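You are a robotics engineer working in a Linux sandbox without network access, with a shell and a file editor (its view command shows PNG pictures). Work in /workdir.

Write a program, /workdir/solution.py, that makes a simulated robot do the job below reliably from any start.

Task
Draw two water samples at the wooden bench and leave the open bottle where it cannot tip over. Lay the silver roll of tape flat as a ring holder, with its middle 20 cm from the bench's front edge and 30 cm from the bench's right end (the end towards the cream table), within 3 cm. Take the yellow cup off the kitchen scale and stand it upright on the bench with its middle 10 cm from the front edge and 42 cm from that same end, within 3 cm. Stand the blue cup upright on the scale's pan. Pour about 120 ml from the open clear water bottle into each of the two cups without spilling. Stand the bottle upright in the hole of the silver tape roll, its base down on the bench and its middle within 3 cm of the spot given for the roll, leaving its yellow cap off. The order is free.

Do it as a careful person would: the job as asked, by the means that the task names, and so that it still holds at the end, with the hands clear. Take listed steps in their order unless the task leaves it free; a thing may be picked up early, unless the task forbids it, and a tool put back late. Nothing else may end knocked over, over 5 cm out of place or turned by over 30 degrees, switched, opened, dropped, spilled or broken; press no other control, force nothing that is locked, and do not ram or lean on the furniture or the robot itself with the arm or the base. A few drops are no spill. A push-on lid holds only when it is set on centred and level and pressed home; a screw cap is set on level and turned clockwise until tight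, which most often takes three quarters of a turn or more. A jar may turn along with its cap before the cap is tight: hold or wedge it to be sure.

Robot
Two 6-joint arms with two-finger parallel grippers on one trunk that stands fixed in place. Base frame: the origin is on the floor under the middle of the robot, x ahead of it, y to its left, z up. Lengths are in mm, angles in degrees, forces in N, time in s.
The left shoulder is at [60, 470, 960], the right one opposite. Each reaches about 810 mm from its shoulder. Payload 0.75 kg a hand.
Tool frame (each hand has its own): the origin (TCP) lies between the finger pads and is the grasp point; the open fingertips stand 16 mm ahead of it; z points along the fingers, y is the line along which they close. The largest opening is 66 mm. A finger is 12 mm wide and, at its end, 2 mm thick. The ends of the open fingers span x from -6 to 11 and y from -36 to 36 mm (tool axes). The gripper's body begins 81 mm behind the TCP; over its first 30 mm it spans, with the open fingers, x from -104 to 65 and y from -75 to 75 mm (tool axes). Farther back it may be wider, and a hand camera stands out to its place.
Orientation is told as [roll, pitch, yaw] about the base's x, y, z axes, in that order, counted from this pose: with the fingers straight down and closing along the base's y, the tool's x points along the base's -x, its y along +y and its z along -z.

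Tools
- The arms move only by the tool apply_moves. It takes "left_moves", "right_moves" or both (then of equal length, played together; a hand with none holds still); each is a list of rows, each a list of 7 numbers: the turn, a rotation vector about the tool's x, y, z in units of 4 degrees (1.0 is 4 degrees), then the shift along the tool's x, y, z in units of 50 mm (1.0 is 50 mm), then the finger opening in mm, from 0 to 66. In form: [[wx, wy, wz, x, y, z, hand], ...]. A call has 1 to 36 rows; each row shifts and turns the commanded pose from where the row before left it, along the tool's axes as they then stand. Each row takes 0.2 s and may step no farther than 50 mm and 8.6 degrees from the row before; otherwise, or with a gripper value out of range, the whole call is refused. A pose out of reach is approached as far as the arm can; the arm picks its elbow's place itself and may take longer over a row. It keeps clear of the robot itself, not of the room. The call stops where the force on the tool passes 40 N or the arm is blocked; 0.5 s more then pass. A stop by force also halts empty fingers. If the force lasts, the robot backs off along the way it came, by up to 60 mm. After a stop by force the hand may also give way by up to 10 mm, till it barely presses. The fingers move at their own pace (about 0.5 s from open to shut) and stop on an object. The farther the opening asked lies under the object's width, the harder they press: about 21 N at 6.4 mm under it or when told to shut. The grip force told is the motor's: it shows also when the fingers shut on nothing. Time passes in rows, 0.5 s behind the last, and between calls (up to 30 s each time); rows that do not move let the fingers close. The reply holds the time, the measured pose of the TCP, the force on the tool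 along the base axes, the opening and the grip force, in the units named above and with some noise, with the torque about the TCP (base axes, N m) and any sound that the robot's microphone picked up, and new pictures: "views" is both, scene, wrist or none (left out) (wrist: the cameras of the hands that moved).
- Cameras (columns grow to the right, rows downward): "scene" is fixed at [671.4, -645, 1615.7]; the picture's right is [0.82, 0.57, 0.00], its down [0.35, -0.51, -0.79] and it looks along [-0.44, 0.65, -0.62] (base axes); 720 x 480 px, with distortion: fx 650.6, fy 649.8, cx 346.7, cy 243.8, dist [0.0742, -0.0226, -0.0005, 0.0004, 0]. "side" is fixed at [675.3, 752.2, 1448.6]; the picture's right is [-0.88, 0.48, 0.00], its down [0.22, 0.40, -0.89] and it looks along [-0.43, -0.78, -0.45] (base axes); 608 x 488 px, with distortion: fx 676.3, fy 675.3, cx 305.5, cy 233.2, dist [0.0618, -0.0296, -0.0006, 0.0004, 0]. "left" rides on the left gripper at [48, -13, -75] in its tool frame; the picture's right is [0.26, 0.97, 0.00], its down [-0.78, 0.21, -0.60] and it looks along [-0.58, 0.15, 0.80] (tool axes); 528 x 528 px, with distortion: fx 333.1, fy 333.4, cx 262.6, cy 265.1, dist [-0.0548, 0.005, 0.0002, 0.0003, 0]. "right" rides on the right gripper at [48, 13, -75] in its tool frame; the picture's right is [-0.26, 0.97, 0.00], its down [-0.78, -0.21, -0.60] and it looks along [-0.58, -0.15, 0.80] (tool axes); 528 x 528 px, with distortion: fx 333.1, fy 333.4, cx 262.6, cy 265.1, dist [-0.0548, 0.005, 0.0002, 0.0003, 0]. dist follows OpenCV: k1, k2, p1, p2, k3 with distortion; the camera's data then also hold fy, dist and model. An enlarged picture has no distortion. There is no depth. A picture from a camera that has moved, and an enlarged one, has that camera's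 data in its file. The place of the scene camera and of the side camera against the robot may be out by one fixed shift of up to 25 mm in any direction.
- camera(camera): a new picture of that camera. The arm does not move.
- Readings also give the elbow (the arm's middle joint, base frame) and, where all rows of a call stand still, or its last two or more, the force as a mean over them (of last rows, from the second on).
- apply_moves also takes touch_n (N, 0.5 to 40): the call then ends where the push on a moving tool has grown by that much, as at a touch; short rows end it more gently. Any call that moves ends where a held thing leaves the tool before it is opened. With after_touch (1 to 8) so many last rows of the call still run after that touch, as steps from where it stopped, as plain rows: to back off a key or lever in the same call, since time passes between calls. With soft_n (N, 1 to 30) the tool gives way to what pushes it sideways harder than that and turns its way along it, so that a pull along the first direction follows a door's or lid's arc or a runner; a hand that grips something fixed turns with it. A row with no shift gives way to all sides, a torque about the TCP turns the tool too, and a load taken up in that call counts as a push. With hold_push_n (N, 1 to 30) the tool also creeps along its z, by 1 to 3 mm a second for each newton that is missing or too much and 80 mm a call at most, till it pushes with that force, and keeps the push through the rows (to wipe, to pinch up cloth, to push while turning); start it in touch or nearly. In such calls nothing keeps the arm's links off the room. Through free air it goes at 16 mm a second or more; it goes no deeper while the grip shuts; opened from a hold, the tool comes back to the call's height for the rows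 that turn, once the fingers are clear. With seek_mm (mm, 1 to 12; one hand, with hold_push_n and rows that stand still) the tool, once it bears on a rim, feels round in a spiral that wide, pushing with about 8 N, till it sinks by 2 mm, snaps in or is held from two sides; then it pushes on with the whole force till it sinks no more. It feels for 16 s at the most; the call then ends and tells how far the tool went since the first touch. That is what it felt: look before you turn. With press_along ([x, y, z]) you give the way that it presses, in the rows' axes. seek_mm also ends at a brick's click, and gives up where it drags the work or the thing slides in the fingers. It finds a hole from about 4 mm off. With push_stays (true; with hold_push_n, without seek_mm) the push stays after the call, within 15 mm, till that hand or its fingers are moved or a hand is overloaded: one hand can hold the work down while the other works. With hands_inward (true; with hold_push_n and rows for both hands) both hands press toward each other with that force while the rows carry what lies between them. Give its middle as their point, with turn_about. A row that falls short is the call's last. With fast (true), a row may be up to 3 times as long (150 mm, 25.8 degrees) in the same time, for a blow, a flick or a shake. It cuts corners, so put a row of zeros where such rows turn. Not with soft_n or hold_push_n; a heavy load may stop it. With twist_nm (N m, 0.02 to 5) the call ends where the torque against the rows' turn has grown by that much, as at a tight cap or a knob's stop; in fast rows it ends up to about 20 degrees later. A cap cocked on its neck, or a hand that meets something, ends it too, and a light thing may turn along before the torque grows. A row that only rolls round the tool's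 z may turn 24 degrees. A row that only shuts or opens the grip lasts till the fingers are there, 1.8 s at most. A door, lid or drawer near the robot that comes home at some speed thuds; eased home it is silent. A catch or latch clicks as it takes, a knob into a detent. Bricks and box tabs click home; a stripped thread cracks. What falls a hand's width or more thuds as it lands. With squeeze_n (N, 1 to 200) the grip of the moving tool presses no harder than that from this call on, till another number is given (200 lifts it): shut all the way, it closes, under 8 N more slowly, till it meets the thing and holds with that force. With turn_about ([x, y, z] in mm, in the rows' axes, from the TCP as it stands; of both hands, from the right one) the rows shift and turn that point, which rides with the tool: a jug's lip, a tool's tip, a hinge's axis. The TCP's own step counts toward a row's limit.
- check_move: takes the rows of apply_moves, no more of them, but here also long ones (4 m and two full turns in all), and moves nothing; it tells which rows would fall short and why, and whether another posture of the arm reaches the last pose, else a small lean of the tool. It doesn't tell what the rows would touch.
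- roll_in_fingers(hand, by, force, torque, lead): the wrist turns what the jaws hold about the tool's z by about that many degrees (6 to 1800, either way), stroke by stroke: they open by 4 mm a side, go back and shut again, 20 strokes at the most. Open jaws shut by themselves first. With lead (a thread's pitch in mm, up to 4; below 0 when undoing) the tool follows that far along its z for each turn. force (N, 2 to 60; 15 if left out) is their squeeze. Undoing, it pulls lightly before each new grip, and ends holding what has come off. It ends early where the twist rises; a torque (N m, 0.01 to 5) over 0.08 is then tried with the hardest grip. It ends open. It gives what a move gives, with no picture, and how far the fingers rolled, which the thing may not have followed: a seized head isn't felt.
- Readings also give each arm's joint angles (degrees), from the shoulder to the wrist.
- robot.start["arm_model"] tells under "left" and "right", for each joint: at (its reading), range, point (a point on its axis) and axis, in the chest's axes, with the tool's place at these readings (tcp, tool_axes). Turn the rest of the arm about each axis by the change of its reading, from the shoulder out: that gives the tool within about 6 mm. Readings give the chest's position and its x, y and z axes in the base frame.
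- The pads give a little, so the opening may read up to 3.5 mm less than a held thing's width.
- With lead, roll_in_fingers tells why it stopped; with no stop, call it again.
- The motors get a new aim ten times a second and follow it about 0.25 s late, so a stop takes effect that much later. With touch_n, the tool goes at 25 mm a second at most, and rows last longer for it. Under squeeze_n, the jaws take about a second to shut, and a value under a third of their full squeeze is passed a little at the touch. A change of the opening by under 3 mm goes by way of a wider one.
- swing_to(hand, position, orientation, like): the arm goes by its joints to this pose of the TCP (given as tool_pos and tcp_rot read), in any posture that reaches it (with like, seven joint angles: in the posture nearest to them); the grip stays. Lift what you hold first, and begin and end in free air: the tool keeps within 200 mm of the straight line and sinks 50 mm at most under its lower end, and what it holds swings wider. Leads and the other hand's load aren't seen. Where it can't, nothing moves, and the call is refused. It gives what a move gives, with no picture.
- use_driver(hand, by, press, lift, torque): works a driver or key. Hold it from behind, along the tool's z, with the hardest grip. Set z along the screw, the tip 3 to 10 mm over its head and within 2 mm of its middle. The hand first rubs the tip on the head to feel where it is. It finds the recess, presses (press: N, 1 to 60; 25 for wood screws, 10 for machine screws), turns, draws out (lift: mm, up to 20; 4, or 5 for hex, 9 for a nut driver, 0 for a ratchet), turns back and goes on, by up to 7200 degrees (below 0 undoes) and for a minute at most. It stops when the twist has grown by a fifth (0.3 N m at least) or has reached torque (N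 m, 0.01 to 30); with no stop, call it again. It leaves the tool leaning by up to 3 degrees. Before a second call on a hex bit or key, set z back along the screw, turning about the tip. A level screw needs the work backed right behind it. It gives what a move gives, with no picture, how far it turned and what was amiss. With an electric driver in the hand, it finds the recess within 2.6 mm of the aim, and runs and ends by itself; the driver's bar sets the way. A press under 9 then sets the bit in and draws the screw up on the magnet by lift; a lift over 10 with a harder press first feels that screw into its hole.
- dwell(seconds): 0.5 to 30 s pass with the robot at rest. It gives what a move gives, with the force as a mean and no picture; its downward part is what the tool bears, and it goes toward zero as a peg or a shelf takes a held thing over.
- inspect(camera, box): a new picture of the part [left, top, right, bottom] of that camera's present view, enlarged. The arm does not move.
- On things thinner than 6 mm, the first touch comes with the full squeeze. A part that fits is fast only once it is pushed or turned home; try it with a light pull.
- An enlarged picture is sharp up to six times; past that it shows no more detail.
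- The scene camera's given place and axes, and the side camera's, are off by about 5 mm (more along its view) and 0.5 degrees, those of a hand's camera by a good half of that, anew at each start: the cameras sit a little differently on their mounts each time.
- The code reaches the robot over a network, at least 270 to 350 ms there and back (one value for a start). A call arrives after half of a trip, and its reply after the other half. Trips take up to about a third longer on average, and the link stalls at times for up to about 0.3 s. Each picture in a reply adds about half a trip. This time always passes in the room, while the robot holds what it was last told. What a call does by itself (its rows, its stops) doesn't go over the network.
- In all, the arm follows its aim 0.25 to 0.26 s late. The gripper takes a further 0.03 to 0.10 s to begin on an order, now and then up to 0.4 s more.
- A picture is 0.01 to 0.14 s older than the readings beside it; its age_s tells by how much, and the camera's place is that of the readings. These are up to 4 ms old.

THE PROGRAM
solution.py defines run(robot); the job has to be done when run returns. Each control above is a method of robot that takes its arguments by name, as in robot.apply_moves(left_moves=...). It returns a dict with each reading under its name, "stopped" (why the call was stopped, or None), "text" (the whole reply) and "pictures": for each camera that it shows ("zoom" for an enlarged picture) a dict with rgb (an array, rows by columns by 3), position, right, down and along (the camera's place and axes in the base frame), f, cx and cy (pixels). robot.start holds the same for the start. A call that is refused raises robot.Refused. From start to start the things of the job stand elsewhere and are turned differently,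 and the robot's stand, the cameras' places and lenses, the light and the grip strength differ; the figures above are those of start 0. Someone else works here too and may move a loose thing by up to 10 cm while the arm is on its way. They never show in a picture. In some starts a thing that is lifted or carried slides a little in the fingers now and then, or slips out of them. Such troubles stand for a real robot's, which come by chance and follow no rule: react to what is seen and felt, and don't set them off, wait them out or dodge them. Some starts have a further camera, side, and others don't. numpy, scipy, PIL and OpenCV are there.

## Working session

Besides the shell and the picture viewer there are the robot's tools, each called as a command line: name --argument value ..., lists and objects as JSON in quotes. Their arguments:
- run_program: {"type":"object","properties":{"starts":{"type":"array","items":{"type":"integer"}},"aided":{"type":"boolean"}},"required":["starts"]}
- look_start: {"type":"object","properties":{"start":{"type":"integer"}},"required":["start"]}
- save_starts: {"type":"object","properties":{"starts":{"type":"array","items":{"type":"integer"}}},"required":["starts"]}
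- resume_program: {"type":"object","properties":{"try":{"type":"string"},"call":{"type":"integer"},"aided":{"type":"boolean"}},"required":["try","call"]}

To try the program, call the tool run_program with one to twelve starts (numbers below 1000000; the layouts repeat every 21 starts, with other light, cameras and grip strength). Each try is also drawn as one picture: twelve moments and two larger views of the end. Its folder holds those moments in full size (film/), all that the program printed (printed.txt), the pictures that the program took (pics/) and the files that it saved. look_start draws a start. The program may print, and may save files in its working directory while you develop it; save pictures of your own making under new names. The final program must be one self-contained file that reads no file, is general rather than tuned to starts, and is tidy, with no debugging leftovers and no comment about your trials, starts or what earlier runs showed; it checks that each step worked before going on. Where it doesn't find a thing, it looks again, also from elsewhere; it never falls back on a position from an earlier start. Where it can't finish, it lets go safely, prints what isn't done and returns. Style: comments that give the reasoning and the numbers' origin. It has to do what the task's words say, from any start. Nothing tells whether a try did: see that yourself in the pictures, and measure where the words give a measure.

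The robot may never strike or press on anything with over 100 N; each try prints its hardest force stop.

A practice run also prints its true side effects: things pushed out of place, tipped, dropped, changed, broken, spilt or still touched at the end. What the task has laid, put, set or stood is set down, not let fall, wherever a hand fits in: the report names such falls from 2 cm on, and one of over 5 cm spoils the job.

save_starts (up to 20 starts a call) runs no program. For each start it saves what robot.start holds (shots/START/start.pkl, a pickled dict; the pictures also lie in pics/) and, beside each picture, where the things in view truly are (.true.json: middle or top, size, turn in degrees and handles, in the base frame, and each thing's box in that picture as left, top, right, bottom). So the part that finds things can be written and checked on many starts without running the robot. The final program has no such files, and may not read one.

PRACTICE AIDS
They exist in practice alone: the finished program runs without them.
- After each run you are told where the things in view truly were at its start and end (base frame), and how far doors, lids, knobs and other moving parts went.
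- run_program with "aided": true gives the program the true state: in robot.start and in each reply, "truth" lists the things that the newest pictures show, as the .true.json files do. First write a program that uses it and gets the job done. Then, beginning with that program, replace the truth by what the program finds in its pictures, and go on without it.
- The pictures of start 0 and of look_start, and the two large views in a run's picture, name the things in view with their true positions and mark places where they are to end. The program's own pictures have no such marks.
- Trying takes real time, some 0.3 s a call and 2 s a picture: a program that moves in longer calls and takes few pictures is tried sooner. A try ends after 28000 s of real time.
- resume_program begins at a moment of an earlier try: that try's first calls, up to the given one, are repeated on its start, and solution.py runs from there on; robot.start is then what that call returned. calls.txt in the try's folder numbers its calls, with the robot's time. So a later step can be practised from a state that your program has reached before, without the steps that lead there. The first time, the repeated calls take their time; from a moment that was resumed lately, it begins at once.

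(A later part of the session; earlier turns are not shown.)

```bash
cd /workdir/dev; wc -l p*.py; cat p1_geom.py
```

```text
  219 p1_geom.py
  295 p2_vision.py
  378 p3_world.py
  232 p4_arm.py
   72 p5_eyes.py
  283 p6_job.py
  264 p7_job.py
   67 probe_cal.py
 1810 total
"""Draw two water samples and stand the open bottle in the tape roll.

The right hand moves the tape roll and handles the bottle; the left hand moves the cups and
watches the pouring. Each cup is filled while it stands on the kitchen scale, so that the
display tells how much went in. All places come from outlines fitted to the pictures; the same
fit calibrates the cameras and the arms' joints as the work goes on.

Units: mm, degrees, grams, seconds. A pose is a pair (position, matrix of axes as columns).
"""
import copy
import functools
import itertools
import math

import cv2
import numpy as np
from scipy.spatial.transform import Rotation

# ---------------------------------------------------------------------------------------------
# The job, from the task's words. Spots are (from the front edge, from the right end).
# ---------------------------------------------------------------------------------------------
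TAPE_SPOT = (200.0, 300.0)
YELLOW_SPOT = (100.0, 420.0)
SAMPLE = 120.0

# ---------------------------------------------------------------------------------------------
# Sizes of the things, measured in pictures. Heights count from a thing's own foot.
# ---------------------------------------------------------------------------------------------
BENCH_Z = 900.0
CUP_FOOT_R, CUP_RIM_R, CUP_H = 28.4, 36.2, 99.5
CUP_TAPER = math.degrees(math.atan2(CUP_RIM_R - CUP_FOOT_R, CUP_H))
TAPE_R, TAPE_HOLE_R, TAPE_H = 57.4, 38.0, 48.3
TAPE_CORE_R = 40.7                      # where the silver meets the brown cardboard core
BOTTLE_R, BOTTLE_H = 32.3, 213.0
LABEL_FOOT, LABEL_TOP = 62.9, 111.6     # the label's green band and its thin green line
RING_R, RING_H = 14.0, 199.0            # the yellow ring that the cap left on the neck
LIP_R = 11.0
SCALE_HALF, SCALE_H = (110.0, 85.0), 18.0
PAN_MIDDLE = (18.0, 0.0)                # these three in the scale's axes, from its middle
DISPLAY_MIDDLE, DISPLAY_HALF = (-86.4, 0.0), (12.1, 30.0)
TARE_MIDDLE, TARE_R = (-86.4, -55.0), 9.3

# What each thing fills, as stacked cylinders (radius, bottom, top).
SOLIDS = {
    "tape": [(TAPE_R, 0, TAPE_H)],
    "yellow": [(32.5, 0, 50), (CUP_RIM_R, 50, CUP_H)],
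    "blue": [(32.5, 0, 50), (CUP_RIM_R, 50, CUP_H)],
    "bottle": [(BOTTLE_R, 0, 152), (27, 152, 168), (22, 168, 182), (17, 182, BOTTLE_H)],
}
LOOSE = tuple(SOLIDS)

# Balls (x, y, z, radius in the tool's axes) that cover the gripper as described and as seen in
# the fixed cameras. A finger's y counts from its pad, the hand camera's toward its own side.
OPEN = 66.0
FINGER_BALLS = np.array([(3, 1, 13, 5), (2, 5, 0, 9), (0, 10, -20, 15), (-3, 15, -42, 20),
                         (-3, 17, -62, 22.0)])
BODY_BALLS = np.array([(0, -52, -88, 28), (0, 0, -88, 30), (0, 52, -88, 28), (-48, 0, -110, 30),
                       (-78, 0, -110, 30), (0, 0, -125, 38), (0, 0, -165, 38.0)])
HAND_CAMERA_R, LINK_R = 20.0, 38.0

# ---------------------------------------------------------------------------------------------
# Geometry
# ---------------------------------------------------------------------------------------------
UP = np.array([0.0, 0.0, 1.0])
FINGERS_DOWN = np.diag([-1.0, 1.0, -1.0])   # the tool's axes at roll = pitch = yaw = 0


class Mishap(Exception):
    """A hand lost a thing, missed it or was stopped: the step is worth another try."""

    def __init__(self, hand, words):
        super().__init__(words)
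        self.hand = hand


class Trouble(Exception):
    """A step can't be done."""


def best_of(options):
    """The (rating, ...) tuple with the highest rating."""
    return max(options, key=lambda option: option[0])


def norm(v):
    return np.linalg.norm(v, axis=-1)


def unit(v):
    return v / np.maximum(norm(v), 1e-9)[..., None]


def ramp(x, low, high):
    """0 at low, 1 at high, linear between."""
    return np.clip((x - low) / (high - low), 0, 1)


def wrap(angle):
    return (angle + 180) % 360 - 180


def turn(vector):
    """The rotation matrix of a rotation vector in degrees."""
    return cv2.Rodrigues(np.radians(np.asarray(vector, float)))[0]


def turn_between(before, after):
    """The rotation vector, in base axes, that takes one set of axes to another."""
    return Rotation.from_matrix(after @ before.T).as_rotvec(degrees=True)


def about_y(angle):
    c, s = math.cos(math.radians(angle)), math.sin(math.radians(angle))
    return np.array([[c, 0, s], [0, 1, 0], [-s, 0, c]])


def about_z(angle):
    c, s = math.cos(math.radians(angle)), math.sin(math.radians(angle))
    return np.array([[c, -s, 0], [s, c, 0], [0, 0, 1]])


def heading(v):
    return math.degrees(math.atan2(v[1], v[0]))


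def level(angle):
    """The horizontal unit vector of a heading."""
    return about_z(angle)[:, 0]


def lean(axes):
    """How far a thing's axis is from upright."""
    return math.degrees(math.acos(np.clip(axes[2, 2], -1, 1)))


def aim(yaw, down, roll=0.0):
    """Tool axes with the fingers pointing along yaw, so many degrees below the horizon."""
    return about_z(yaw) @ about_y(90 + down) @ about_z(roll)


def compose(a, b):
    return a[0] + a[1] @ b[0], a[1] @ b[1]


def invert(a):
    return -a[1].T @ a[0], a[1].T


def nudge(pose, twist):
    """A pose shifted by twist[:3] and turned about its own origin by twist[3:]."""
    return pose[0] + twist[:3], turn(twist[3:]) @ pose[1]


def shifted(pose, by):
    return pose[0] + by, pose[1]


def between(a, b, share):
    return a[0] + (b[0] - a[0]) * share, turn(turn_between(a[1], b[1]) * share) @ a[1]


class Linkage:
    """One arm's kinematics: waist, shoulder, elbow and a three-joint wrist."""

    JOINTS = [0, 1, 3, 4, 5, 6]     # the readings list seven angles; the third never moves

    def __init__(self, start, hand):
        model = start["arm_model"][hand]
        point, at = np.array(model["point"]), np.array(model["at"])
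        upper = point[3] - point[1]
        self.shoulder = point[1] + np.array(start["chest position"])
        self.upper, self.fore = norm(upper), norm(point[5] - point[3])
        self.hand = norm(np.array(model["tcp"]) - point[5])
        self.crank = math.degrees(math.atan2(upper[0], upper[2])) - at[1]
        mirror = math.copysign(1, model["axis"][0][2])
        self.sign = np.array([mirror, 1, 1, mirror, 1, mirror])
        self.limits = np.array(model["range"])[self.JOINTS]

    def forward(self, joints):
        """The tool's pose, and a point and the axis of each joint."""
        q = joints * self.sign
        waist = about_z(q[0])
        elbow = self.shoulder + waist @ about_y(q[1] + self.crank)[:, 2] * self.upper
        fore = waist @ about_y(q[1] + q[2]) @ about_z(q[3])
        wrist = elbow + fore[:, 2] * self.fore
        tool = fore @ about_y(q[4]) @ about_z(q[5])
        points = np.array([self.shoulder, self.shoulder, elbow, wrist, wrist, wrist])
        axes = np.array([UP, waist[:, 1], waist[:, 1], fore[:, 2], fore[:, 1], tool[:, 2]])
        return (wrist + tool[:, 2] * self.hand, tool), points, axes * self.sign[:, None]

    def torque(self, joints, load, own_weight=True):
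        """The torque on each joint, in N m, from a load at the TCP and from the arm's links."""
        (place, tool), points, axes = self.forward(joints)
        masses = [(load, place, 6)]     # grams, where, and how many joints bear it
        if own_weight:
            masses += [(800, points[2], 2), (700, points[3], 3), (800, place - 110 * tool[:, 2], 6)]
        return sum((np.cross(at - points, -9.81e-6 * grams * UP) * axes).sum(1)
                   * (np.arange(6) < count) for grams, at, count in masses)

    def inverse(self, pose, near):
        """Joint angles for a pose, elbow up and forearm rolled near this; None if out of reach."""
        wrist = pose[0] - pose[1][:, 2] * self.hand - self.shoulder
        a, b, c = self.upper, self.fore, norm(wrist)
        if not 0.3 * a < c < a + b:
            return None
        waist = heading(wrist)
        rise = math.degrees(math.atan2(math.hypot(wrist[0], wrist[1]), wrist[2])
                            - math.acos((a * a + c * c - b * b) / (2 * a * c)))
        bend = 180 - math.degrees(math.acos((a * a + b * b - c * c) / (2 * a * b)))
        rest = (about_z(waist) @ about_y(rise + bend)).T @ pose[1]
        roll = heading(rest[:, 2])
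        if abs(wrap(roll - near * self.sign[3])) > 90:
            roll = wrap(roll + 180)
        rest = about_z(-roll) @ rest
        pitch = math.degrees(math.atan2(rest[0, 2], rest[2, 2]))
        spin = math.degrees(math.atan2(rest[1, 0], rest[1, 1]))
        return self.sign * [waist, rise - self.crank, bend + self.crank, roll, pitch, spin]
```

```bash
cd /workdir/dev; cat p2_vision.py
```

```text
# ---------------------------------------------------------------------------------------------
# Pictures and outlines
# ---------------------------------------------------------------------------------------------
# Every camera's colours are scaled so that the bench's wood comes out as this; the colour
# limits in likeness() lie between the wood's colour and each thing's after that scaling.
WOOD = np.array([205.0, 175.0, 135.0])

# Edges of one open finger in the tool's axes (the other is its mirror image), fitted to the
# hand cameras' pictures: across the tip, along the inner face and along the outer ridge.
FINGER_EDGES = np.array([[(5.4, 33.0, 16.8), (1.9, 32.9, 16.7)],
                         [(-3.4, 33.5, 10.4), (-21.4, 38.4, -40.2)],
                         [(9.4, 37.0, 12.6), (16.3, 50.8, -21.2)]])


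def likeness(colour, rgb):
    """How much pixels look like a named colour, from 0 to 1."""
    r, g, b = rgb[..., 0], rgb[..., 1], rgb[..., 2]

    def over(p, q):
        return (p - q) / (p + q + 12)   # the 12 keeps the grain of dark pixels from counting

    light = (r + g + b) / 3
    if colour == "blue":
        return ramp(over(b, r), 0.12, 0.30)
    if colour == "yellow":
        return ramp(over(np.minimum(r, g), b), 0.27, 0.47) * ramp(over(r, g), -0.02, 0.03)
    if colour == "ring":                # thin, so its yellow is blurred with what lies behind
        return ramp(over(np.minimum(r, g), b), 0.10, 0.55) * ramp(over(r, g), -0.02, 0.03)
    if colour == "green":
        return ramp(over(g, r), -0.02, 0.20) * ramp(over(g, b), 0.0, 0.08)
    if colour == "display":
        return ramp(over(g, r), 0.0, 0.035) * ramp(over(g, b), 0.02, 0.05) * ramp(light, 70, 100)
    if colour == "silver":
        return ramp(over(r, b), 0.15, 0.09) * ramp(over(r, b), -0.2, -0.1) * ramp(light, 55, 85)
    if colour == "wood":
        return ramp(over(r, b), 0.11, 0.16) * ramp(over(r, g), 0.02, 0.05) * ramp(light, 65, 100)
    return ramp(np.maximum(r, b), 125, 75) * ramp(abs(over(r, b)), 0.3, 0.2)    # black


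class Picture:
    """A picture with its lens and colour balance; the camera's pose is the World's business."""

    def __init__(self, camera, data, balance):
        self.camera = camera
        self.focal = np.array([data["f"], data.get("fy", data["f"])])
        self.centre = np.array([data["cx"], data["cy"]])
        self.dist = np.array(data.get("dist", np.zeros(5)), float)
        self.size = np.array(data["rgb"].shape[1::-1])
        self.rgb = cv2.GaussianBlur(data["rgb"] * np.float32(balance), (0, 0), 0.7)
        self.maps = {}

    def project(self, eye, points):
        local = (points - eye[0]) @ eye[1]
        flat = np.clip(local[..., :2] / np.maximum(local[..., 2:], 1), -3, 3)
        x, y = flat[..., 0], flat[..., 1]
        k1, k2, p1, p2, k3 = self.dist
        r2 = np.minimum(x * x + y * y, 2)   # the lens model folds back far outside the picture
        bulge = 1 + r2 * (k1 + r2 * (k2 + r2 * k3))
        return self.centre + self.focal * np.stack(
            [x * bulge + 2 * p1 * x * y + p2 * (r2 + 2 * x * x),
             y * bulge + p1 * (r2 + 2 * y * y) + 2 * p2 * x * y], -1)

    def contains(self, pixels, margin=4):
        return ((pixels > margin) & (pixels < self.size - 1 - margin)).all(-1)

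    def sample(self, pixels, image=None):
        image = self.rgb if image is None else image
        grid = np.ascontiguousarray(pixels, np.float32).reshape(-1, pixels.shape[-2], 2)
        values = cv2.remap(image, grid, None, cv2.INTER_LINEAR, borderMode=cv2.BORDER_REPLICATE)
        return values.reshape(pixels.shape[:-1] + image.shape[2:])

    def agreement(self, mark, pixels, normals, reach):
        """How well a mark fits at these pixels when it may be up to reach pixels off (0 to 1)."""
        key = mark.colour, round(reach)
        if key not in self.maps:
            self.maps[key] = cv2.GaussianBlur(likeness(mark.colour, self.rgb), (0, 0), key[1] / 2)

        def value(steps):
            return self.sample(pixels + steps * reach * normals, self.maps[key])

        if mark.is_line:
            fit = np.clip(4 * (value(0) - np.maximum(value(1.7), value(-1.7))), -0.3, 1)
        else:
            fit = value(-1) - value(1)
        return fit * self.contains(pixels)

    def trace(self, mark, pixels, normals, reach):
        """Seek a mark along its normals: how many of them out it lies, and where it was found."""
        steps = np.arange(-reach - 5, reach + 5.1, 0.5)
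        rows = np.arange(len(pixels))[:, None]
        line = pixels[:, None] + normals[:, None] * steps[:, None]
        across = (normals[:, ::-1] * [1, -1])[:, None]
        profile = sum(self.sample(line + k * across) for k in (-1, 0, 1)) / 3
        peak = norm(np.roll(profile, -1, 1) - np.roll(profile, 1, 1))
        # Where glare washes the colour out, any edge will do, except for the black robot's.
        black = likeness("black", profile)
        response = (0.45 * ramp(peak, 0, 9) + peak / 1000) * (
            np.maximum(np.roll(black, 5, 1), np.roll(black, -5, 1)) < 0.7)
        if mark.is_line:
            peak = likeness(mark.colour, profile)
            response = 2.5 * (peak - np.maximum(np.roll(peak, 9, 1), np.roll(peak, -9, 1)))
        elif mark.colour:
            like = likeness(mark.colour, profile)
            step = sum(np.roll(like, k, 1) - np.roll(like, -k, 1) for k in (1, 3, 5)) / 3
            response = np.maximum(response * (step > -0.1), step)
        nearness = np.where(abs(steps) <= reach, 1 - 0.4 * (steps / reach) ** 2, 0)
        best = ((response + 0.01) * nearness).argmax(1)[:, None].clip(10, len(steps) - 11)
        found = response[rows, best][:, 0] > 0.4
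        # The colour tells which edge it is; the steepest change tells exactly where it lies.
        window = np.arange(-4, 5)
        best += window[(peak[rows, best + window] * (1 - window ** 2 / 50)).argmax(1)][:, None]
        weight = peak[rows, best + window]
        weight = np.maximum(weight - 0.6 * weight.max(1, keepdims=True), 0) + 1e-9
        offsets = (weight * steps[best + window]).sum(1) / weight.sum(1)
        return offsets, found & self.contains(pixels + normals * offsets[:, None])


class Mark:
    """Points on a stretch of outline, each with a point further along and one on the inside.

    An edge has the colour on its inside only; a line is a thin stripe of the colour.
    slack is how far, in mm, the real outline may be from this simple shape.
    """

    def __init__(self, colour, points, onward, inside, is_line=False, slack=0.3, valid=True):
        self.colour, self.is_line, self.slack = colour, is_line, slack
        self.points, self.onward, self.inside = points, onward, inside
        self.valid = np.broadcast_to(valid, points.shape[:-1])

    def seen_from(self, picture, eye):
        """The points' pixels and their outward normals."""
        pixels = picture.project(eye, self.points)
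        normals = unit(picture.project(eye, self.onward) - pixels)[..., ::-1] * [1, -1]
        outward = ((pixels - picture.project(eye, self.inside)) * normals).sum(-1)
        return pixels, normals * np.where(outward < 0, -1, 1)[..., None]


def round_outline(name, pose, eye):
    """The marks of a cup, the roll or the bottle; pose[0] may hold many places at once."""
    foot, axis = pose[0][..., None, :], pose[1][:, 2]
    height = (eye - foot) @ axis
    away = eye - foot - height[..., None] * axis
    toward = unit(away)
    aside = np.cross(axis, toward)
    spread = np.linspace(-0.92, 0.92, 16)

    def at(angle, r, h):
        """A point of the thing; angle is in radians from the side that faces the camera."""
        angle, r, h = (np.asarray(v, float)[..., None] for v in (angle, r, h))
        return foot + r * (np.cos(angle) * toward + np.sin(angle) * aside) + h * axis

    def arc(colour, angle, r, h, inside, **more):
        return Mark(colour, at(angle, r, h), at(angle + 0.02, r, h), inside, **more)

    def flanks(colour, r0, h0, r1, h1):
        slope = (r1 - r0) / (h1 - h0)
        graze = np.arccos(np.clip((r0 + slope * (height - h0)) / (norm(away) + 1e-6), -1, 1))
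        angle = graze * np.repeat([-1, 1], 8)
        h = np.tile(np.linspace(h0 + 3, h1 - 5, 8), 2)
        r = r0 + slope * (h - h0)
        return graze, Mark(colour, at(angle, r, h), at(angle, r + slope, h + 1), at(0, 0, h),
                           valid=graze > 0.5)   # from straight above the wall is out of sight

    if name == "bottle":
        graze, sides = flanks(None, BOTTLE_R, LABEL_FOOT, BOTTLE_R, LABEL_TOP)
        near = 0.9 * graze * spread
        return [sides,
                arc("green", near, BOTTLE_R, LABEL_FOOT, at(near, BOTTLE_R, LABEL_TOP)),
                arc("green", near, BOTTLE_R, LABEL_TOP, foot, is_line=True),
                arc("ring", 1.6 * spread, RING_R, RING_H, foot, is_line=True, slack=0.6)]
    colour, r0, h0, r1, h1 = (("silver", TAPE_R, 0, TAPE_R, TAPE_H) if name == "tape" else
                              (name, CUP_FOOT_R, 1.4, CUP_RIM_R, CUP_H))
    graze, sides = flanks(colour, r0, h0, r1, h1)
    near, far = graze * spread, np.pi + (np.pi - graze) * spread
    middle = at(0, 0, h1 / 2)
    marks = [sides,
             arc(colour, np.where(height > h0, near, far), r0, h0, middle, slack=0.7,
                 valid=graze > 0.5),
             arc(colour, np.where(height > h1, far, near), r1, h1, middle)]
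    if name == "tape":
        circle = np.linspace(0, 2 * np.pi, 24, endpoint=False)
        marks.append(arc(colour, circle, TAPE_CORE_R, TAPE_H, at(circle, TAPE_R, TAPE_H)))
    return marks


def straight_mark(colour, pose, edges, count, inward, slack=0.3):
    """A mark along straight edges given in a pose's axes; inward leads to each edge's inside."""
    edges = np.asarray(edges, float)
    along = (edges[:, 1] - edges[:, 0])[:, None]
    points = edges[:, :1] + along * np.linspace(0, 1, count)[:, None]
    return Mark(colour, *(pose[0][..., None, :] + p.reshape(-1, 3) @ pose[1].T for p in (
        points, points + 0.3 * unit(along), points + np.asarray(inward)[:, None])), slack=slack)


def scale_outline(pose):
    def frame(colour, middle, half, corner, count, slack):
        (x, y), (a, b) = middle, half
        edges = [[(x + s * a, y + t * (b - corner), SCALE_H) for t in (-1, 1)] for s in (-1, 1)]
        edges += [[(x + t * (a - corner), y + s * b, SCALE_H) for t in (-1, 1)] for s in (-1, 1)]
        inward = [(3, 0, 0), (-3, 0, 0), (0, 3, 0), (0, -3, 0)]
        return straight_mark(colour, pose, edges, count, inward, slack)

    spokes = np.array([level(a) for a in range(0, 360, 30)])
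    rim = np.r_[TARE_MIDDLE, SCALE_H + 1.5] + TARE_R * spokes
    button = straight_mark("black", pose, np.stack([rim, rim + np.cross(UP, spokes)], 1), 1,
                           -3 * spokes, 0.8)
    return [frame("silver", (0, 0), SCALE_HALF, 22, 6, 3.0), button,
            frame("display", DISPLAY_MIDDLE, DISPLAY_HALF, 4, 6, 0.3)]


def bench_outline(pose, eye):
    """The front edge and the right end, from their corner on.

    From beside the bench its wooden side hides where the top ends, so an edge counts only
    for a camera that is above the top.
    """
    local = (eye - pose[0].reshape(-1, 3).min(0)) @ pose[1]
    edges = [([(0, 20, 0), (0, 760, 0)], (5, 0, 0)), ([(20, 0, 0), (420, 0, 0)], (0, 5, 0))]
    return [straight_mark("wood", pose, [edge], 30, [inward], 2.5)
            for (edge, inward), within in zip(edges, local) if within > 5]


def finger_outline(pose, opening):
    edges = FINGER_EDGES + [0, (opening - 66) / 2, 0]
    inward = np.array([(0, 0, -3), (3, 1, 0), (-3, 0, 0)])
    return [straight_mark("black", pose, edges * flip, 9, inward * flip, 0.1)
            for flip in ([1, 1, 1], [1, -1, 1])]


def behind(eye, points, pose, solid):
    """Which points a thing hides from an eye."""
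    start, ray = (eye - pose[0]) @ pose[1], (points - eye) @ pose[1] + 1e-9
    a, b = (ray[..., :2] ** 2).sum(-1), ray[..., :2] @ start[:2]
    hidden = np.zeros(points.shape[:-1], bool)
    for radius, bottom, top in solid:
        square = b * b - a * (start[:2] @ start[:2] - (radius + 1.5) ** 2)
        root = np.sqrt(np.maximum(square, 0))
        ends = (bottom - start[2]) / ray[..., 2], (top - start[2]) / ray[..., 2]
        enter = np.maximum(np.maximum((-b - root) / a, np.minimum(*ends)), 0)
        leave = np.minimum(np.minimum((-b + root) / a, np.maximum(*ends)), 1)
        hidden |= (square > 0) & (enter < leave)
    return hidden


def behind_balls(eye, points, middles, radii):
    """Which points an arm hides from an eye."""
    rays, offsets = points - eye, middles - eye
    share = np.clip(rays @ offsets.T / (rays ** 2).sum(1)[:, None], 0, 1)
    return (norm(share[..., None] * rays[:, None] - offsets) < radii).any(1)




# The display's digits 0 to 9, each in a cell 0.8 of its height wide, as averaged from pictures.
DIGITS = """
..###+.. ..+##... ..####+. ..####+. ....##+. .######. ..+###.. +######+ .+####+. ..###+..
.##++##. .####... .##++##. .##++##. ...+##+. .##++++. .+##+##. +++++##+ .##++##. .##++##.
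.#+..##. +#.##... +#+..+#+ +++..+#+ ..+#+#+. .##..... .##..++. .....##. +#+..+#+ +#+..##.
+#+..+#+ ...##... .....##+ .....##. ..#++#+. .#++++.. +#+.+... ....+#.. .##..##. +#+..+#+
+#+..+#+ ...##... ....+#+. ...###+. .+#.+#+. +######. +#####+. ...+#+.. .+####+. +##..##+
+#+..+#+ ...##... ...###.. ...+##+. +#+.+#+. .++..##+ +##..##+ ...##... .##++##. .######+
+#+..+#+ ...##... ..##+... .....+#+ ##+++##+ .....+#+ +#+..+#+ ..+#+... +#+..+#+ ..++++#+
.##..##. ...##... .##+.... +#+..+#+ #######+ +++..+#+ .##..+#+ ..+#+... +#+..+#+ .++..##.
.+#++#+. .++##++. +##+++++ .##++##+ ....+#+. .##++##. .+#++##. ..##.... +##++##+ .##++#+.
..+##+.. +######+ +######+ .+####+. ....+#+. .+###+.. ..+###+. ..##.... .+####+. ..###+..
"""


def read_display(picture, eye, scale):
    """The grams that the scale shows; None unless every digit is clear.

    The text is centred, so the number of digits fixes where each one stands: in units of their
    height they are 0.787 apart, and their middle is 0.152 up and 0.628 left of the display's.
    """
    def pattern(cells):
        return unit(cells - cells.mean(-1, keepdims=True))

    cells = DIGITS.split()
    digits = pattern(np.array([[".+#".index(c) for c in "".join(cells[d::10])] for d in range(10)]))
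    shifts = np.array(list(itertools.product(np.arange(-1.2, 1.3, 0.3), repeat=2)))
    grid = np.stack(np.meshgrid(0.475 - np.arange(20) / 20, 0.375 - np.arange(16) / 20,
                                indexing="ij"), -1)
    for count, height in ((3, 14.1), (2, 15.3), (1, 15.3)):
        middles = np.array([(0.152, 0.628 + 0.787 * ((count - 1) / 2 - i)) for i in range(count)])
        flat = (DISPLAY_MIDDLE + shifts[:, None, None, None]
                + height * (middles[:, None, None] + grid))
        points = scale[0] + SCALE_H * UP + flat @ scale[1][:, :2].T
        grey = picture.sample(picture.project(eye, points)).mean(-1)
        ink = -grey.reshape(-1, count, 10, 2, 8, 2).mean((3, 5)).reshape(-1, count, 80)
        match = pattern(ink) @ digits.T
        match = match[match.max(2).sum(1).argmax()]
        worst = match.max(1).min()  # the right digit gives 0.9, a wrong count of digits 0.2
        if worst > 0.55:
            return int("".join(map(str, match.argmax(1)))) if worst > 0.78 else None
    return None
```

```bash
cd /workdir/dev; cat p3_world.py
```

```text
# ---------------------------------------------------------------------------------------------
# What is where: one Kalman filter over the arms' errors, the cameras' errors and the things
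# ---------------------------------------------------------------------------------------------
HANDS = ("left", "right")
JOINT_PLAY = 0.15       # degrees that constant joint offsets leave unexplained
STANDING = np.array([1, 1, 0, 0, 0, 0.0])   # a round thing on a level support has two freedoms
IN_FINGERS = np.array([3, 3, 3, 2.5, 2.5, 2.5])
LIKELY = 0.2            # share of an outline that must match before a place is tried out


def camera_pose(data):
    u, _, v = np.linalg.svd(np.array([data["right"], data["down"], data["along"]], float).T)
    return np.array(data["position"], float), u @ v


def read_pose(reply, hand):
    axes = Rotation.from_euler("xyz", reply[hand + "_tcp_rot"], degrees=True).as_matrix()
    return np.array(reply[hand + "_tool_pos"], float), axes @ FINGERS_DOWN


class World:
    """The filter's state is a set of named blocks of six numbers, each a small correction."""

    def __init__(self, start):
        self.state, self.cov, self.slot = np.zeros(0), np.zeros((0, 0)), {}
        self.linkage = {hand: Linkage(start, hand) for hand in HANDS}
        self.joints, self.read, self.opening = {}, {}, {}
        self.anchor = {}    # the pose that each block of a camera or a thing corrects
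        self.holder = {}    # the hand that a thing is in; its anchor is then in that hand's axes
        self.load = {hand: 0.0 for hand in HANDS}
        self.balance = {}
        for camera, data in start["pictures"].items():
            if camera in HANDS:
                self.anchor[camera] = compose(invert(read_pose(start, camera)), camera_pose(data))
                self.reset(camera, [2.5] * 3 + [0.25] * 3)
                self.reset((camera, "offsets"), [1.5, 2, 2, 3, 2.5, 3])
                self.reset((camera, "play"), [JOINT_PLAY] * 6)
                self.reset((camera, "give"), [0, 0.3, 0.3, 0.7, 0.7, 0.7])  # degrees per N m
                self.reset((camera, "base"), [1.5] * 3 + [0.15] * 3)
            else:
                self.anchor[camera] = camera_pose(data)
                self.reset(camera, [13] * 3 + [0.4] * 3)
        self.note(start)

    def reset(self, key, spread):
        """Start a block anew, at zero and with this uncertainty."""
        if key not in self.slot:
            self.slot[key] = np.arange(len(self.state), len(self.state) + 6)
            self.state, self.cov = np.pad(self.state, (0, 6)), np.pad(self.cov, (0, 6))
        self.state[self.slot[key]] = 0
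        self.cov[self.slot[key]] = self.cov[:, self.slot[key]] = 0
        self.loosen(key, spread)

    def loosen(self, key, spread):
        self.cov[self.slot[key], self.slot[key]] += np.square(spread)

    def block(self, key):
        return self.state[self.slot[key]]

    def note(self, reply):
        """Take over a reply's readings. The joints' play is forgotten as the arm moves on."""
        for hand in HANDS:
            joints = np.array(reply[hand + "_joint angles"])[Linkage.JOINTS]
            kept = math.exp(-norm(joints - self.joints.get(hand, joints)) / 40)
            play = self.slot[hand, "play"]
            self.state[play] *= kept
            self.cov[play] *= kept
            self.cov[:, play] *= kept
            self.loosen((hand, "play"), JOINT_PLAY * math.sqrt(1 - kept * kept))
            self.joints[hand], self.read[hand] = joints, read_pose(reply, hand)
            self.opening[hand] = reply[hand + "_opening"]

    # ----- poses -----------------------------------------------------------------------------

    def joint_errors(self, hand, joints):
        """True minus read angles: offsets, play, and the give under the held weight."""
        errors = self.block((hand, "offsets")) + self.block((hand, "play"))
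        if self.load[hand]:
            torque = self.linkage[hand].torque(joints, self.load[hand], own_weight=False)
            errors += self.block((hand, "give")) * torque
        return errors

    def base_error(self, hand):
        shoulder = self.linkage[hand].shoulder, np.eye(3)
        return compose(nudge(shoulder, self.block((hand, "base"))), invert(shoulder))

    def tool(self, hand):
        """Where the tool truly is."""
        forward, joints = self.linkage[hand].forward, self.joints[hand]
        true = forward(joints + self.joint_errors(hand, joints))[0]
        finer = compose(invert(forward(joints)[0]), self.read[hand])  # angles read only to 0.1
        return compose(self.base_error(hand), compose(true, finer))

    def joints_for(self, hand, pose, near):
        """The joint readings at which the tool truly has this pose; None if out of reach."""
        joints = self.linkage[hand].inverse(compose(invert(self.base_error(hand)), pose), near)
        return None if joints is None else joints - self.joint_errors(hand, joints)

    def balls(self, hand, pose=None, opening=None):
        """Middles and radii of balls that cover an arm, now or at another pose of its tool."""
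        pose = pose or self.tool(hand)
        finger = FINGER_BALLS + [0, (self.opening[hand] if opening is None else opening) / 2, 0, 0]
        local = np.vstack([finger, finger * [1, -1, 1, 1], BODY_BALLS,
                           np.r_[self.anchor[hand][0] - 5 * UP, HAND_CAMERA_R]])
        linkage = self.linkage[hand]
        joints = linkage.inverse(pose, 0)
        shoulder, _, elbow, wrist = linkage.forward(
            self.joints[hand] if joints is None else joints)[1][:4]
        links = np.vstack([np.linspace(elbow, shoulder, 4, False), np.linspace(wrist, elbow, 6)])
        return (np.vstack([pose[0] + local[:, :3] @ pose[1].T, links]),
                np.r_[local[:, 3], np.full(len(links), LINK_R)])

    def knows(self, name):
        return name in self.anchor

    def carrier(self, name):
        return name if name in HANDS else self.holder.get(name)

    def local(self, name):
        return nudge(self.anchor[name], self.block(name))

    def pose(self, name):
        """The pose of a camera or a thing; a thing's origin is the middle of its foot."""
        hand = self.carrier(name)
        return compose(self.tool(hand), self.local(name)) if hand else self.local(name)

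    def put(self, name, pose, spread):
        self.holder.pop(name, None)
        self.anchor[name] = pose
        self.reset(name, spread)

    def stand(self, name, place, spread):
        """Note a round thing as standing upright at a place, on the bench or on the scale."""
        self.put(name, (self.on_support(place), np.eye(3)), STANDING * spread)

    def take(self, name, hand):
        self.put(name, compose(invert(self.tool(hand)), self.pose(name)), IN_FINGERS)
        self.holder[name] = hand

    def on_support(self, places):
        """These places with the height of what lies under them."""
        places = np.array(places, float)
        height = np.full(places.shape[:-1], BENCH_Z)
        if self.knows("scale"):
            middle, axes = self.pose("scale")
            local = (places[..., :2] - middle[:2]) @ axes[:2, :2]
            height += SCALE_H * (abs(local) < SCALE_HALF).all(-1)
        return np.concatenate([places[..., :2], height[..., None]], -1)

    def spot(self, name, local):
        """A place given in the bench's or the scale's own axes."""
        return self.on_support(compose(self.pose(name), (np.r_[local, 0], np.eye(3)))[0])

    def sensitivity(self, pose_of, name):
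        """How a pose shifts and turns with each number of the state (6 rows)."""
        hand = self.carrier(name)
        keys = [name] + [(hand, part) for part in ("offsets", "play", "give", "base") if hand]
        before, rows = pose_of(name), np.zeros((6, len(self.state)))
        for i in np.concatenate([self.slot[key] for key in keys]):
            if self.cov[i, i] > 0:
                self.state[i] += 0.01
                after = pose_of(name)
                self.state[i] -= 0.01
                skew = after[1] @ before[1].T
                spin = np.degrees([skew[2, 1], skew[0, 2], skew[1, 0]])
                rows[:, i] = np.r_[after[0] - before[0], spin] / 0.01
        return rows

    # ----- pictures --------------------------------------------------------------------------

    def picture(self, camera, data):
        """A balanced picture; a camera's balance comes from its first good view of the wood."""
        if camera in HANDS:
            self.read[camera] = compose(camera_pose(data), invert(self.anchor[camera]))
        if camera not in self.balance:
            raw = Picture(camera, data, np.ones(3))
            x, y = np.meshgrid(np.arange(250, 800, 8), np.arange(-500, 500, 8))
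            pixels = raw.project(self.pose(camera), np.stack([x, y, 0 * x + BENCH_Z], -1))
            rgb = raw.sample(pixels)[raw.contains(pixels)]
            rgb = rgb[(rgb[:, 0] > 80) & (abs(rgb[:, 0] / (rgb[:, 2] + 1) - 1.52) < 0.35)]
            if len(rgb) < 300:
                return raw
            self.balance[camera] = WOOD / np.median(rgb, 0)
        return Picture(camera, data, self.balance[camera])

    @staticmethod
    def outline(name, pose, eye):
        if name == "scale":
            return scale_outline(pose)
        return bench_outline(pose, eye) if name == "bench" else round_outline(name, pose, eye)

    def unhidden(self, name, eye, points, poses):
        """Which points of a thing have no other thing in front of them."""
        free = np.ones(points.shape[:-1], bool)
        for other, pose in poses.items():
            if other != name and other in SOLIDS:
                free &= ~behind(eye, points, pose, SOLIDS[other])
        return free

    def poses(self):
        return {name: self.pose(name) for name in LOOSE + ("scale", "bench") if self.knows(name)}

    def aim_camera(self, picture):
        """Search the turns of a camera that is still far off for the one that fits the things."""
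        eye, poses = self.pose(picture.camera), self.poses()
        rows = self.sensitivity(self.pose, picture.camera)
        cov = rows @ self.cov @ rows.T
        distance = min([norm(poses[name][0] - eye[0]) for name in LOOSE if name in poses] or [500])
        doubt = math.sqrt(np.trace(cov[3:, 3:]) / 3
                          + np.trace(cov[:3, :3]) / 3 * math.degrees(1 / distance) ** 2)
        focal = picture.focal[0]
        if math.radians(doubt) * focal < 4:
            return None
        span = math.radians(min(3 * doubt, 10)) * focal
        shifts = np.array(list(itertools.product(np.arange(-span, span, 3), repeat=2)))[:, None]
        best = 8, None      # fewer fitting points than this is chance
        for roll in np.linspace(-2, 2, 7) * math.sqrt(np.trace(cov[3:, 3:]) / 3):
            rolled, score = (eye[0], eye[1] @ about_z(roll)), np.zeros(len(shifts))
            for name in set(LOOSE) & set(poses) - set(self.holder):
                for mark in self.outline(name, poses[name], eye[0]):
                    if mark.colour:
                        pixels, normals = mark.seen_from(picture, rolled)
                        score += picture.agreement(mark, pixels + shifts, normals, 4).sum(1)
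            if score.max() > best[0]:
                du, dv = np.degrees(shifts[score.argmax(), 0] / focal)
                best = score.max(), rolled[1] @ turn([dv, -du, 0])
        return None if best[1] is None else (rows[3:], turn_between(eye[1], best[1]))

    def measure(self, picture, names, reach, sensitivity):
        """Trace the outlines in a picture: per name the offsets, their sensitivity and noise."""
        eye, poses = self.pose(picture.camera), self.poses()
        eye_rows = sensitivity(self.pose, picture.camera)
        arms = [self.balls(hand) for hand in HANDS if hand != picture.camera]
        for name in names:
            if name == "fingers":
                if picture.camera not in HANDS or picture.camera in self.holder.values():
                    continue
                pose, rows = self.tool(picture.camera), sensitivity(self.tool, picture.camera)
                marks = finger_outline(pose, self.opening[picture.camera])
            else:
                pose, rows = poses[name], sensitivity(self.pose, name)
                marks = self.outline(name, pose, eye[0])
            for mark in marks:
                pixels, normals = mark.seen_from(picture, eye)
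                shown = picture.contains(pixels) & mark.valid
                if name != "fingers" and shown.any():
                    shown &= self.unhidden(name, eye[0], mark.points, poses)
                    for middles, radii in arms:
                        shown &= ~behind_balls(eye[0], mark.points, middles, radii)
                if not shown.any():
                    continue
                points, pixels, normals = mark.points[shown], pixels[shown], normals[shown]
                # Near things are traced in steps of more than a pixel, to reach as far in mm.
                grain = np.clip(0.8 * picture.focal[0] / norm(points - eye[0]).mean(), 1, 5)
                offsets, found = picture.trace(mark, pixels, grain * normals, reach)
                covered = likeness("black", picture.sample((pixels - 2 * normals)[None]))[0] > 0.5
                pull = np.stack([((picture.project(eye, points + 0.1 * e) - pixels) * normals)
                                 .sum(1) / 0.1 for e in np.eye(3)], 1)
                slope = (np.c_[pull, np.radians(np.cross(points - pose[0], pull))] @ rows
                         - np.c_[pull, np.radians(np.cross(points - eye[0], pull))] @ eye_rows)
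                # Neighbouring points err alike, so each counts for less than its own scatter.
                noise = 1.5 * np.hypot(0.4, mark.slack * norm(pull))
                yield (name, offsets[found], slope[found] / grain, noise[found] / grain,
                       (found | ~covered).sum())

    def solve(self, pictures, names, reaches):
        """The best state for these pictures, its covariance, and per name (fitting, expected).

        The filter itself is left as it was.
        """
        prior = self.state.copy()
        for rows, wanted in filter(None, map(self.aim_camera, pictures)):
            self.state += self.cov @ rows.T @ np.linalg.solve(
                rows @ self.cov @ rows.T + 0.01 * np.eye(3), wanted)
        cov, tally, sensitivity = self.cov, {}, functools.cache(self.sensitivity)
        for reach in reaches:
            parts = [part for picture in pictures
                     for part in self.measure(picture, names, reach, sensitivity)]
            if not parts:
                break
            offsets, slope, noise = (np.concatenate([p[i] for p in parts]) for i in (1, 2, 3))
            wanted, left = offsets + slope @ (self.state - prior), offsets
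            for _ in range(3):      # reweighting: points far from the rest are other edges
                weight = 1 / (noise ** 2 * (1 + (left / np.maximum(noise, reach / 4)) ** 2))
                info = slope.T @ (slope * weight[:, None])
                cov = self.cov @ np.linalg.inv(np.eye(len(prior)) + info @ self.cov)
                step = cov @ slope.T @ (weight * wanted)
                left = wanted - slope @ step
            self.state = prior + step
            tally = {name: np.zeros(2) for name in names}
            for name, offsets, _, noise, expected in parts:
                tally[name] += (abs(offsets) < 2 * noise).sum(), expected
        best, self.state = self.state, prior
        return best, (cov + cov.T) / 2, tally

    def fit(self, pictures, names=None, reaches=(12, 8, 5, 3, 3)):
        """Update the filter from pictures. Returns the names seen and those missed in place."""
        names = list(names or self.poses())
        seen, missed = [], []
        while names:
            state, cov, tally = self.solve(pictures, names, reaches)
            share = {name: fitting / expected for name, (fitting, expected) in tally.items()
                     if expected >= 12}
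            worst = min(share, key=share.get, default=None)
            if worst is None or share[worst] > 0.5:
                self.state, self.cov = state, cov
                seen = [name for name in share if tally[name][0] >= 16]
                break
            names.remove(worst)     # it is not where it was, and must not drag the rest along
            missed.append(worst)
        return seen, missed

    def rate(self, name, pictures, places, axes, step):
        """For places a step apart, the share of a thing's outline that the pictures show."""
        poses, scores = self.poses(), []
        top = places.mean(0) + (SOLIDS[name][-1][2] if name in SOLIDS else 0) * UP
        for picture in pictures:
            eye = self.pose(picture.camera)
            reach = np.clip(0.7 * step * picture.focal[0] / norm(top - eye[0]), 2.5, 12)
            total, count = np.zeros(len(places)), 1e-9
            for mark in self.outline(name, (places, axes), eye[0]):
                if mark.colour:
                    fit = picture.agreement(mark, *mark.seen_from(picture, eye), reach)
                    shown = mark.valid & self.unhidden(name, eye[0], mark.points, poses)
                    total, count = total + (fit * shown).sum(-1), count + mark.valid.sum(-1)
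            scores.append(total / count)
        return (np.max(scores, 0) + np.mean(scores, 0)) / 2

    def search(self, name, pictures, middle, span, step, yaws=(0,), height=None):
        """The rating and the pose of the best place within span of a middle."""
        def best_near(middle, span, step, yaw, count):
            x, y = (m + np.arange(-s, s + 0.1, step) for m, s in zip(middle, span * np.ones(2)))
            places = self.on_support(list(itertools.product(x, y)))
            if height is not None:
                places[:, 2] = height
            scores = self.rate(name, pictures, places, about_z(yaw), step)
            for _ in range(count):
                best = scores.argmax()
                yield scores[best], places[best], yaw
                scores[norm(places - places[best]) < 3 * step] = -1

        # The grid is coarse enough to underrate the true place, so the best few are refined.
        peaks = [peak for yaw in yaws for peak in best_near(middle, span, step, yaw, 5)]
        peaks = sorted(peaks, key=lambda peak: -peak[0])[:5]
        score, place, yaw = best_of([next(best_near(place, step, step / 2, yaw, 1))
                                     for _, place, yaw in peaks])
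        return score, (place, about_z(yaw))

    def find(self, name, pictures, span=None):
        """Seek a thing within span of its last place, or wherever the arms could work on it."""
        if name == "bench":
            score, pose = self.search(name, pictures, (270, -500), 160, 8, range(-12, 13, 4))
            spread = [20, 20, 0, 0, 0, 3]
        elif name == "scale":       # the task says that the yellow cup starts on it
            middle = self.pose("scale" if span else "yellow")[0]
            score, pose = self.search(name, pictures, middle, span or 80, 6, range(-90, 91, 6),
                                      BENCH_Z)
            spread = [20, 20, 0, 0, 0, 4]
        elif span:
            score, pose = self.search(name, pictures, self.pose(name)[0], span, 5)
            spread = STANDING * 10
        else:
            height = BENCH_Z + SCALE_H if name == "yellow" and not self.knows("scale") else None
            score, pose = self.search(name, pictures, (450, -50), (260, 400), 6, height=height)
            spread = STANDING * 40
        if score > LIKELY:
            self.put(name, pose, spread)
        return score > LIKELY

    def locate(self, name, pictures, span=None):
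        """Find a thing and fit its outline; if either fails, all is left as it was."""
        before = copy.deepcopy((self.state, self.cov, self.slot, self.anchor, self.holder))
        if self.find(name, pictures, span) and name in self.fit(pictures, [name])[0]:
            return True
        self.state, self.cov, self.slot, self.anchor, self.holder = before
        return False
```

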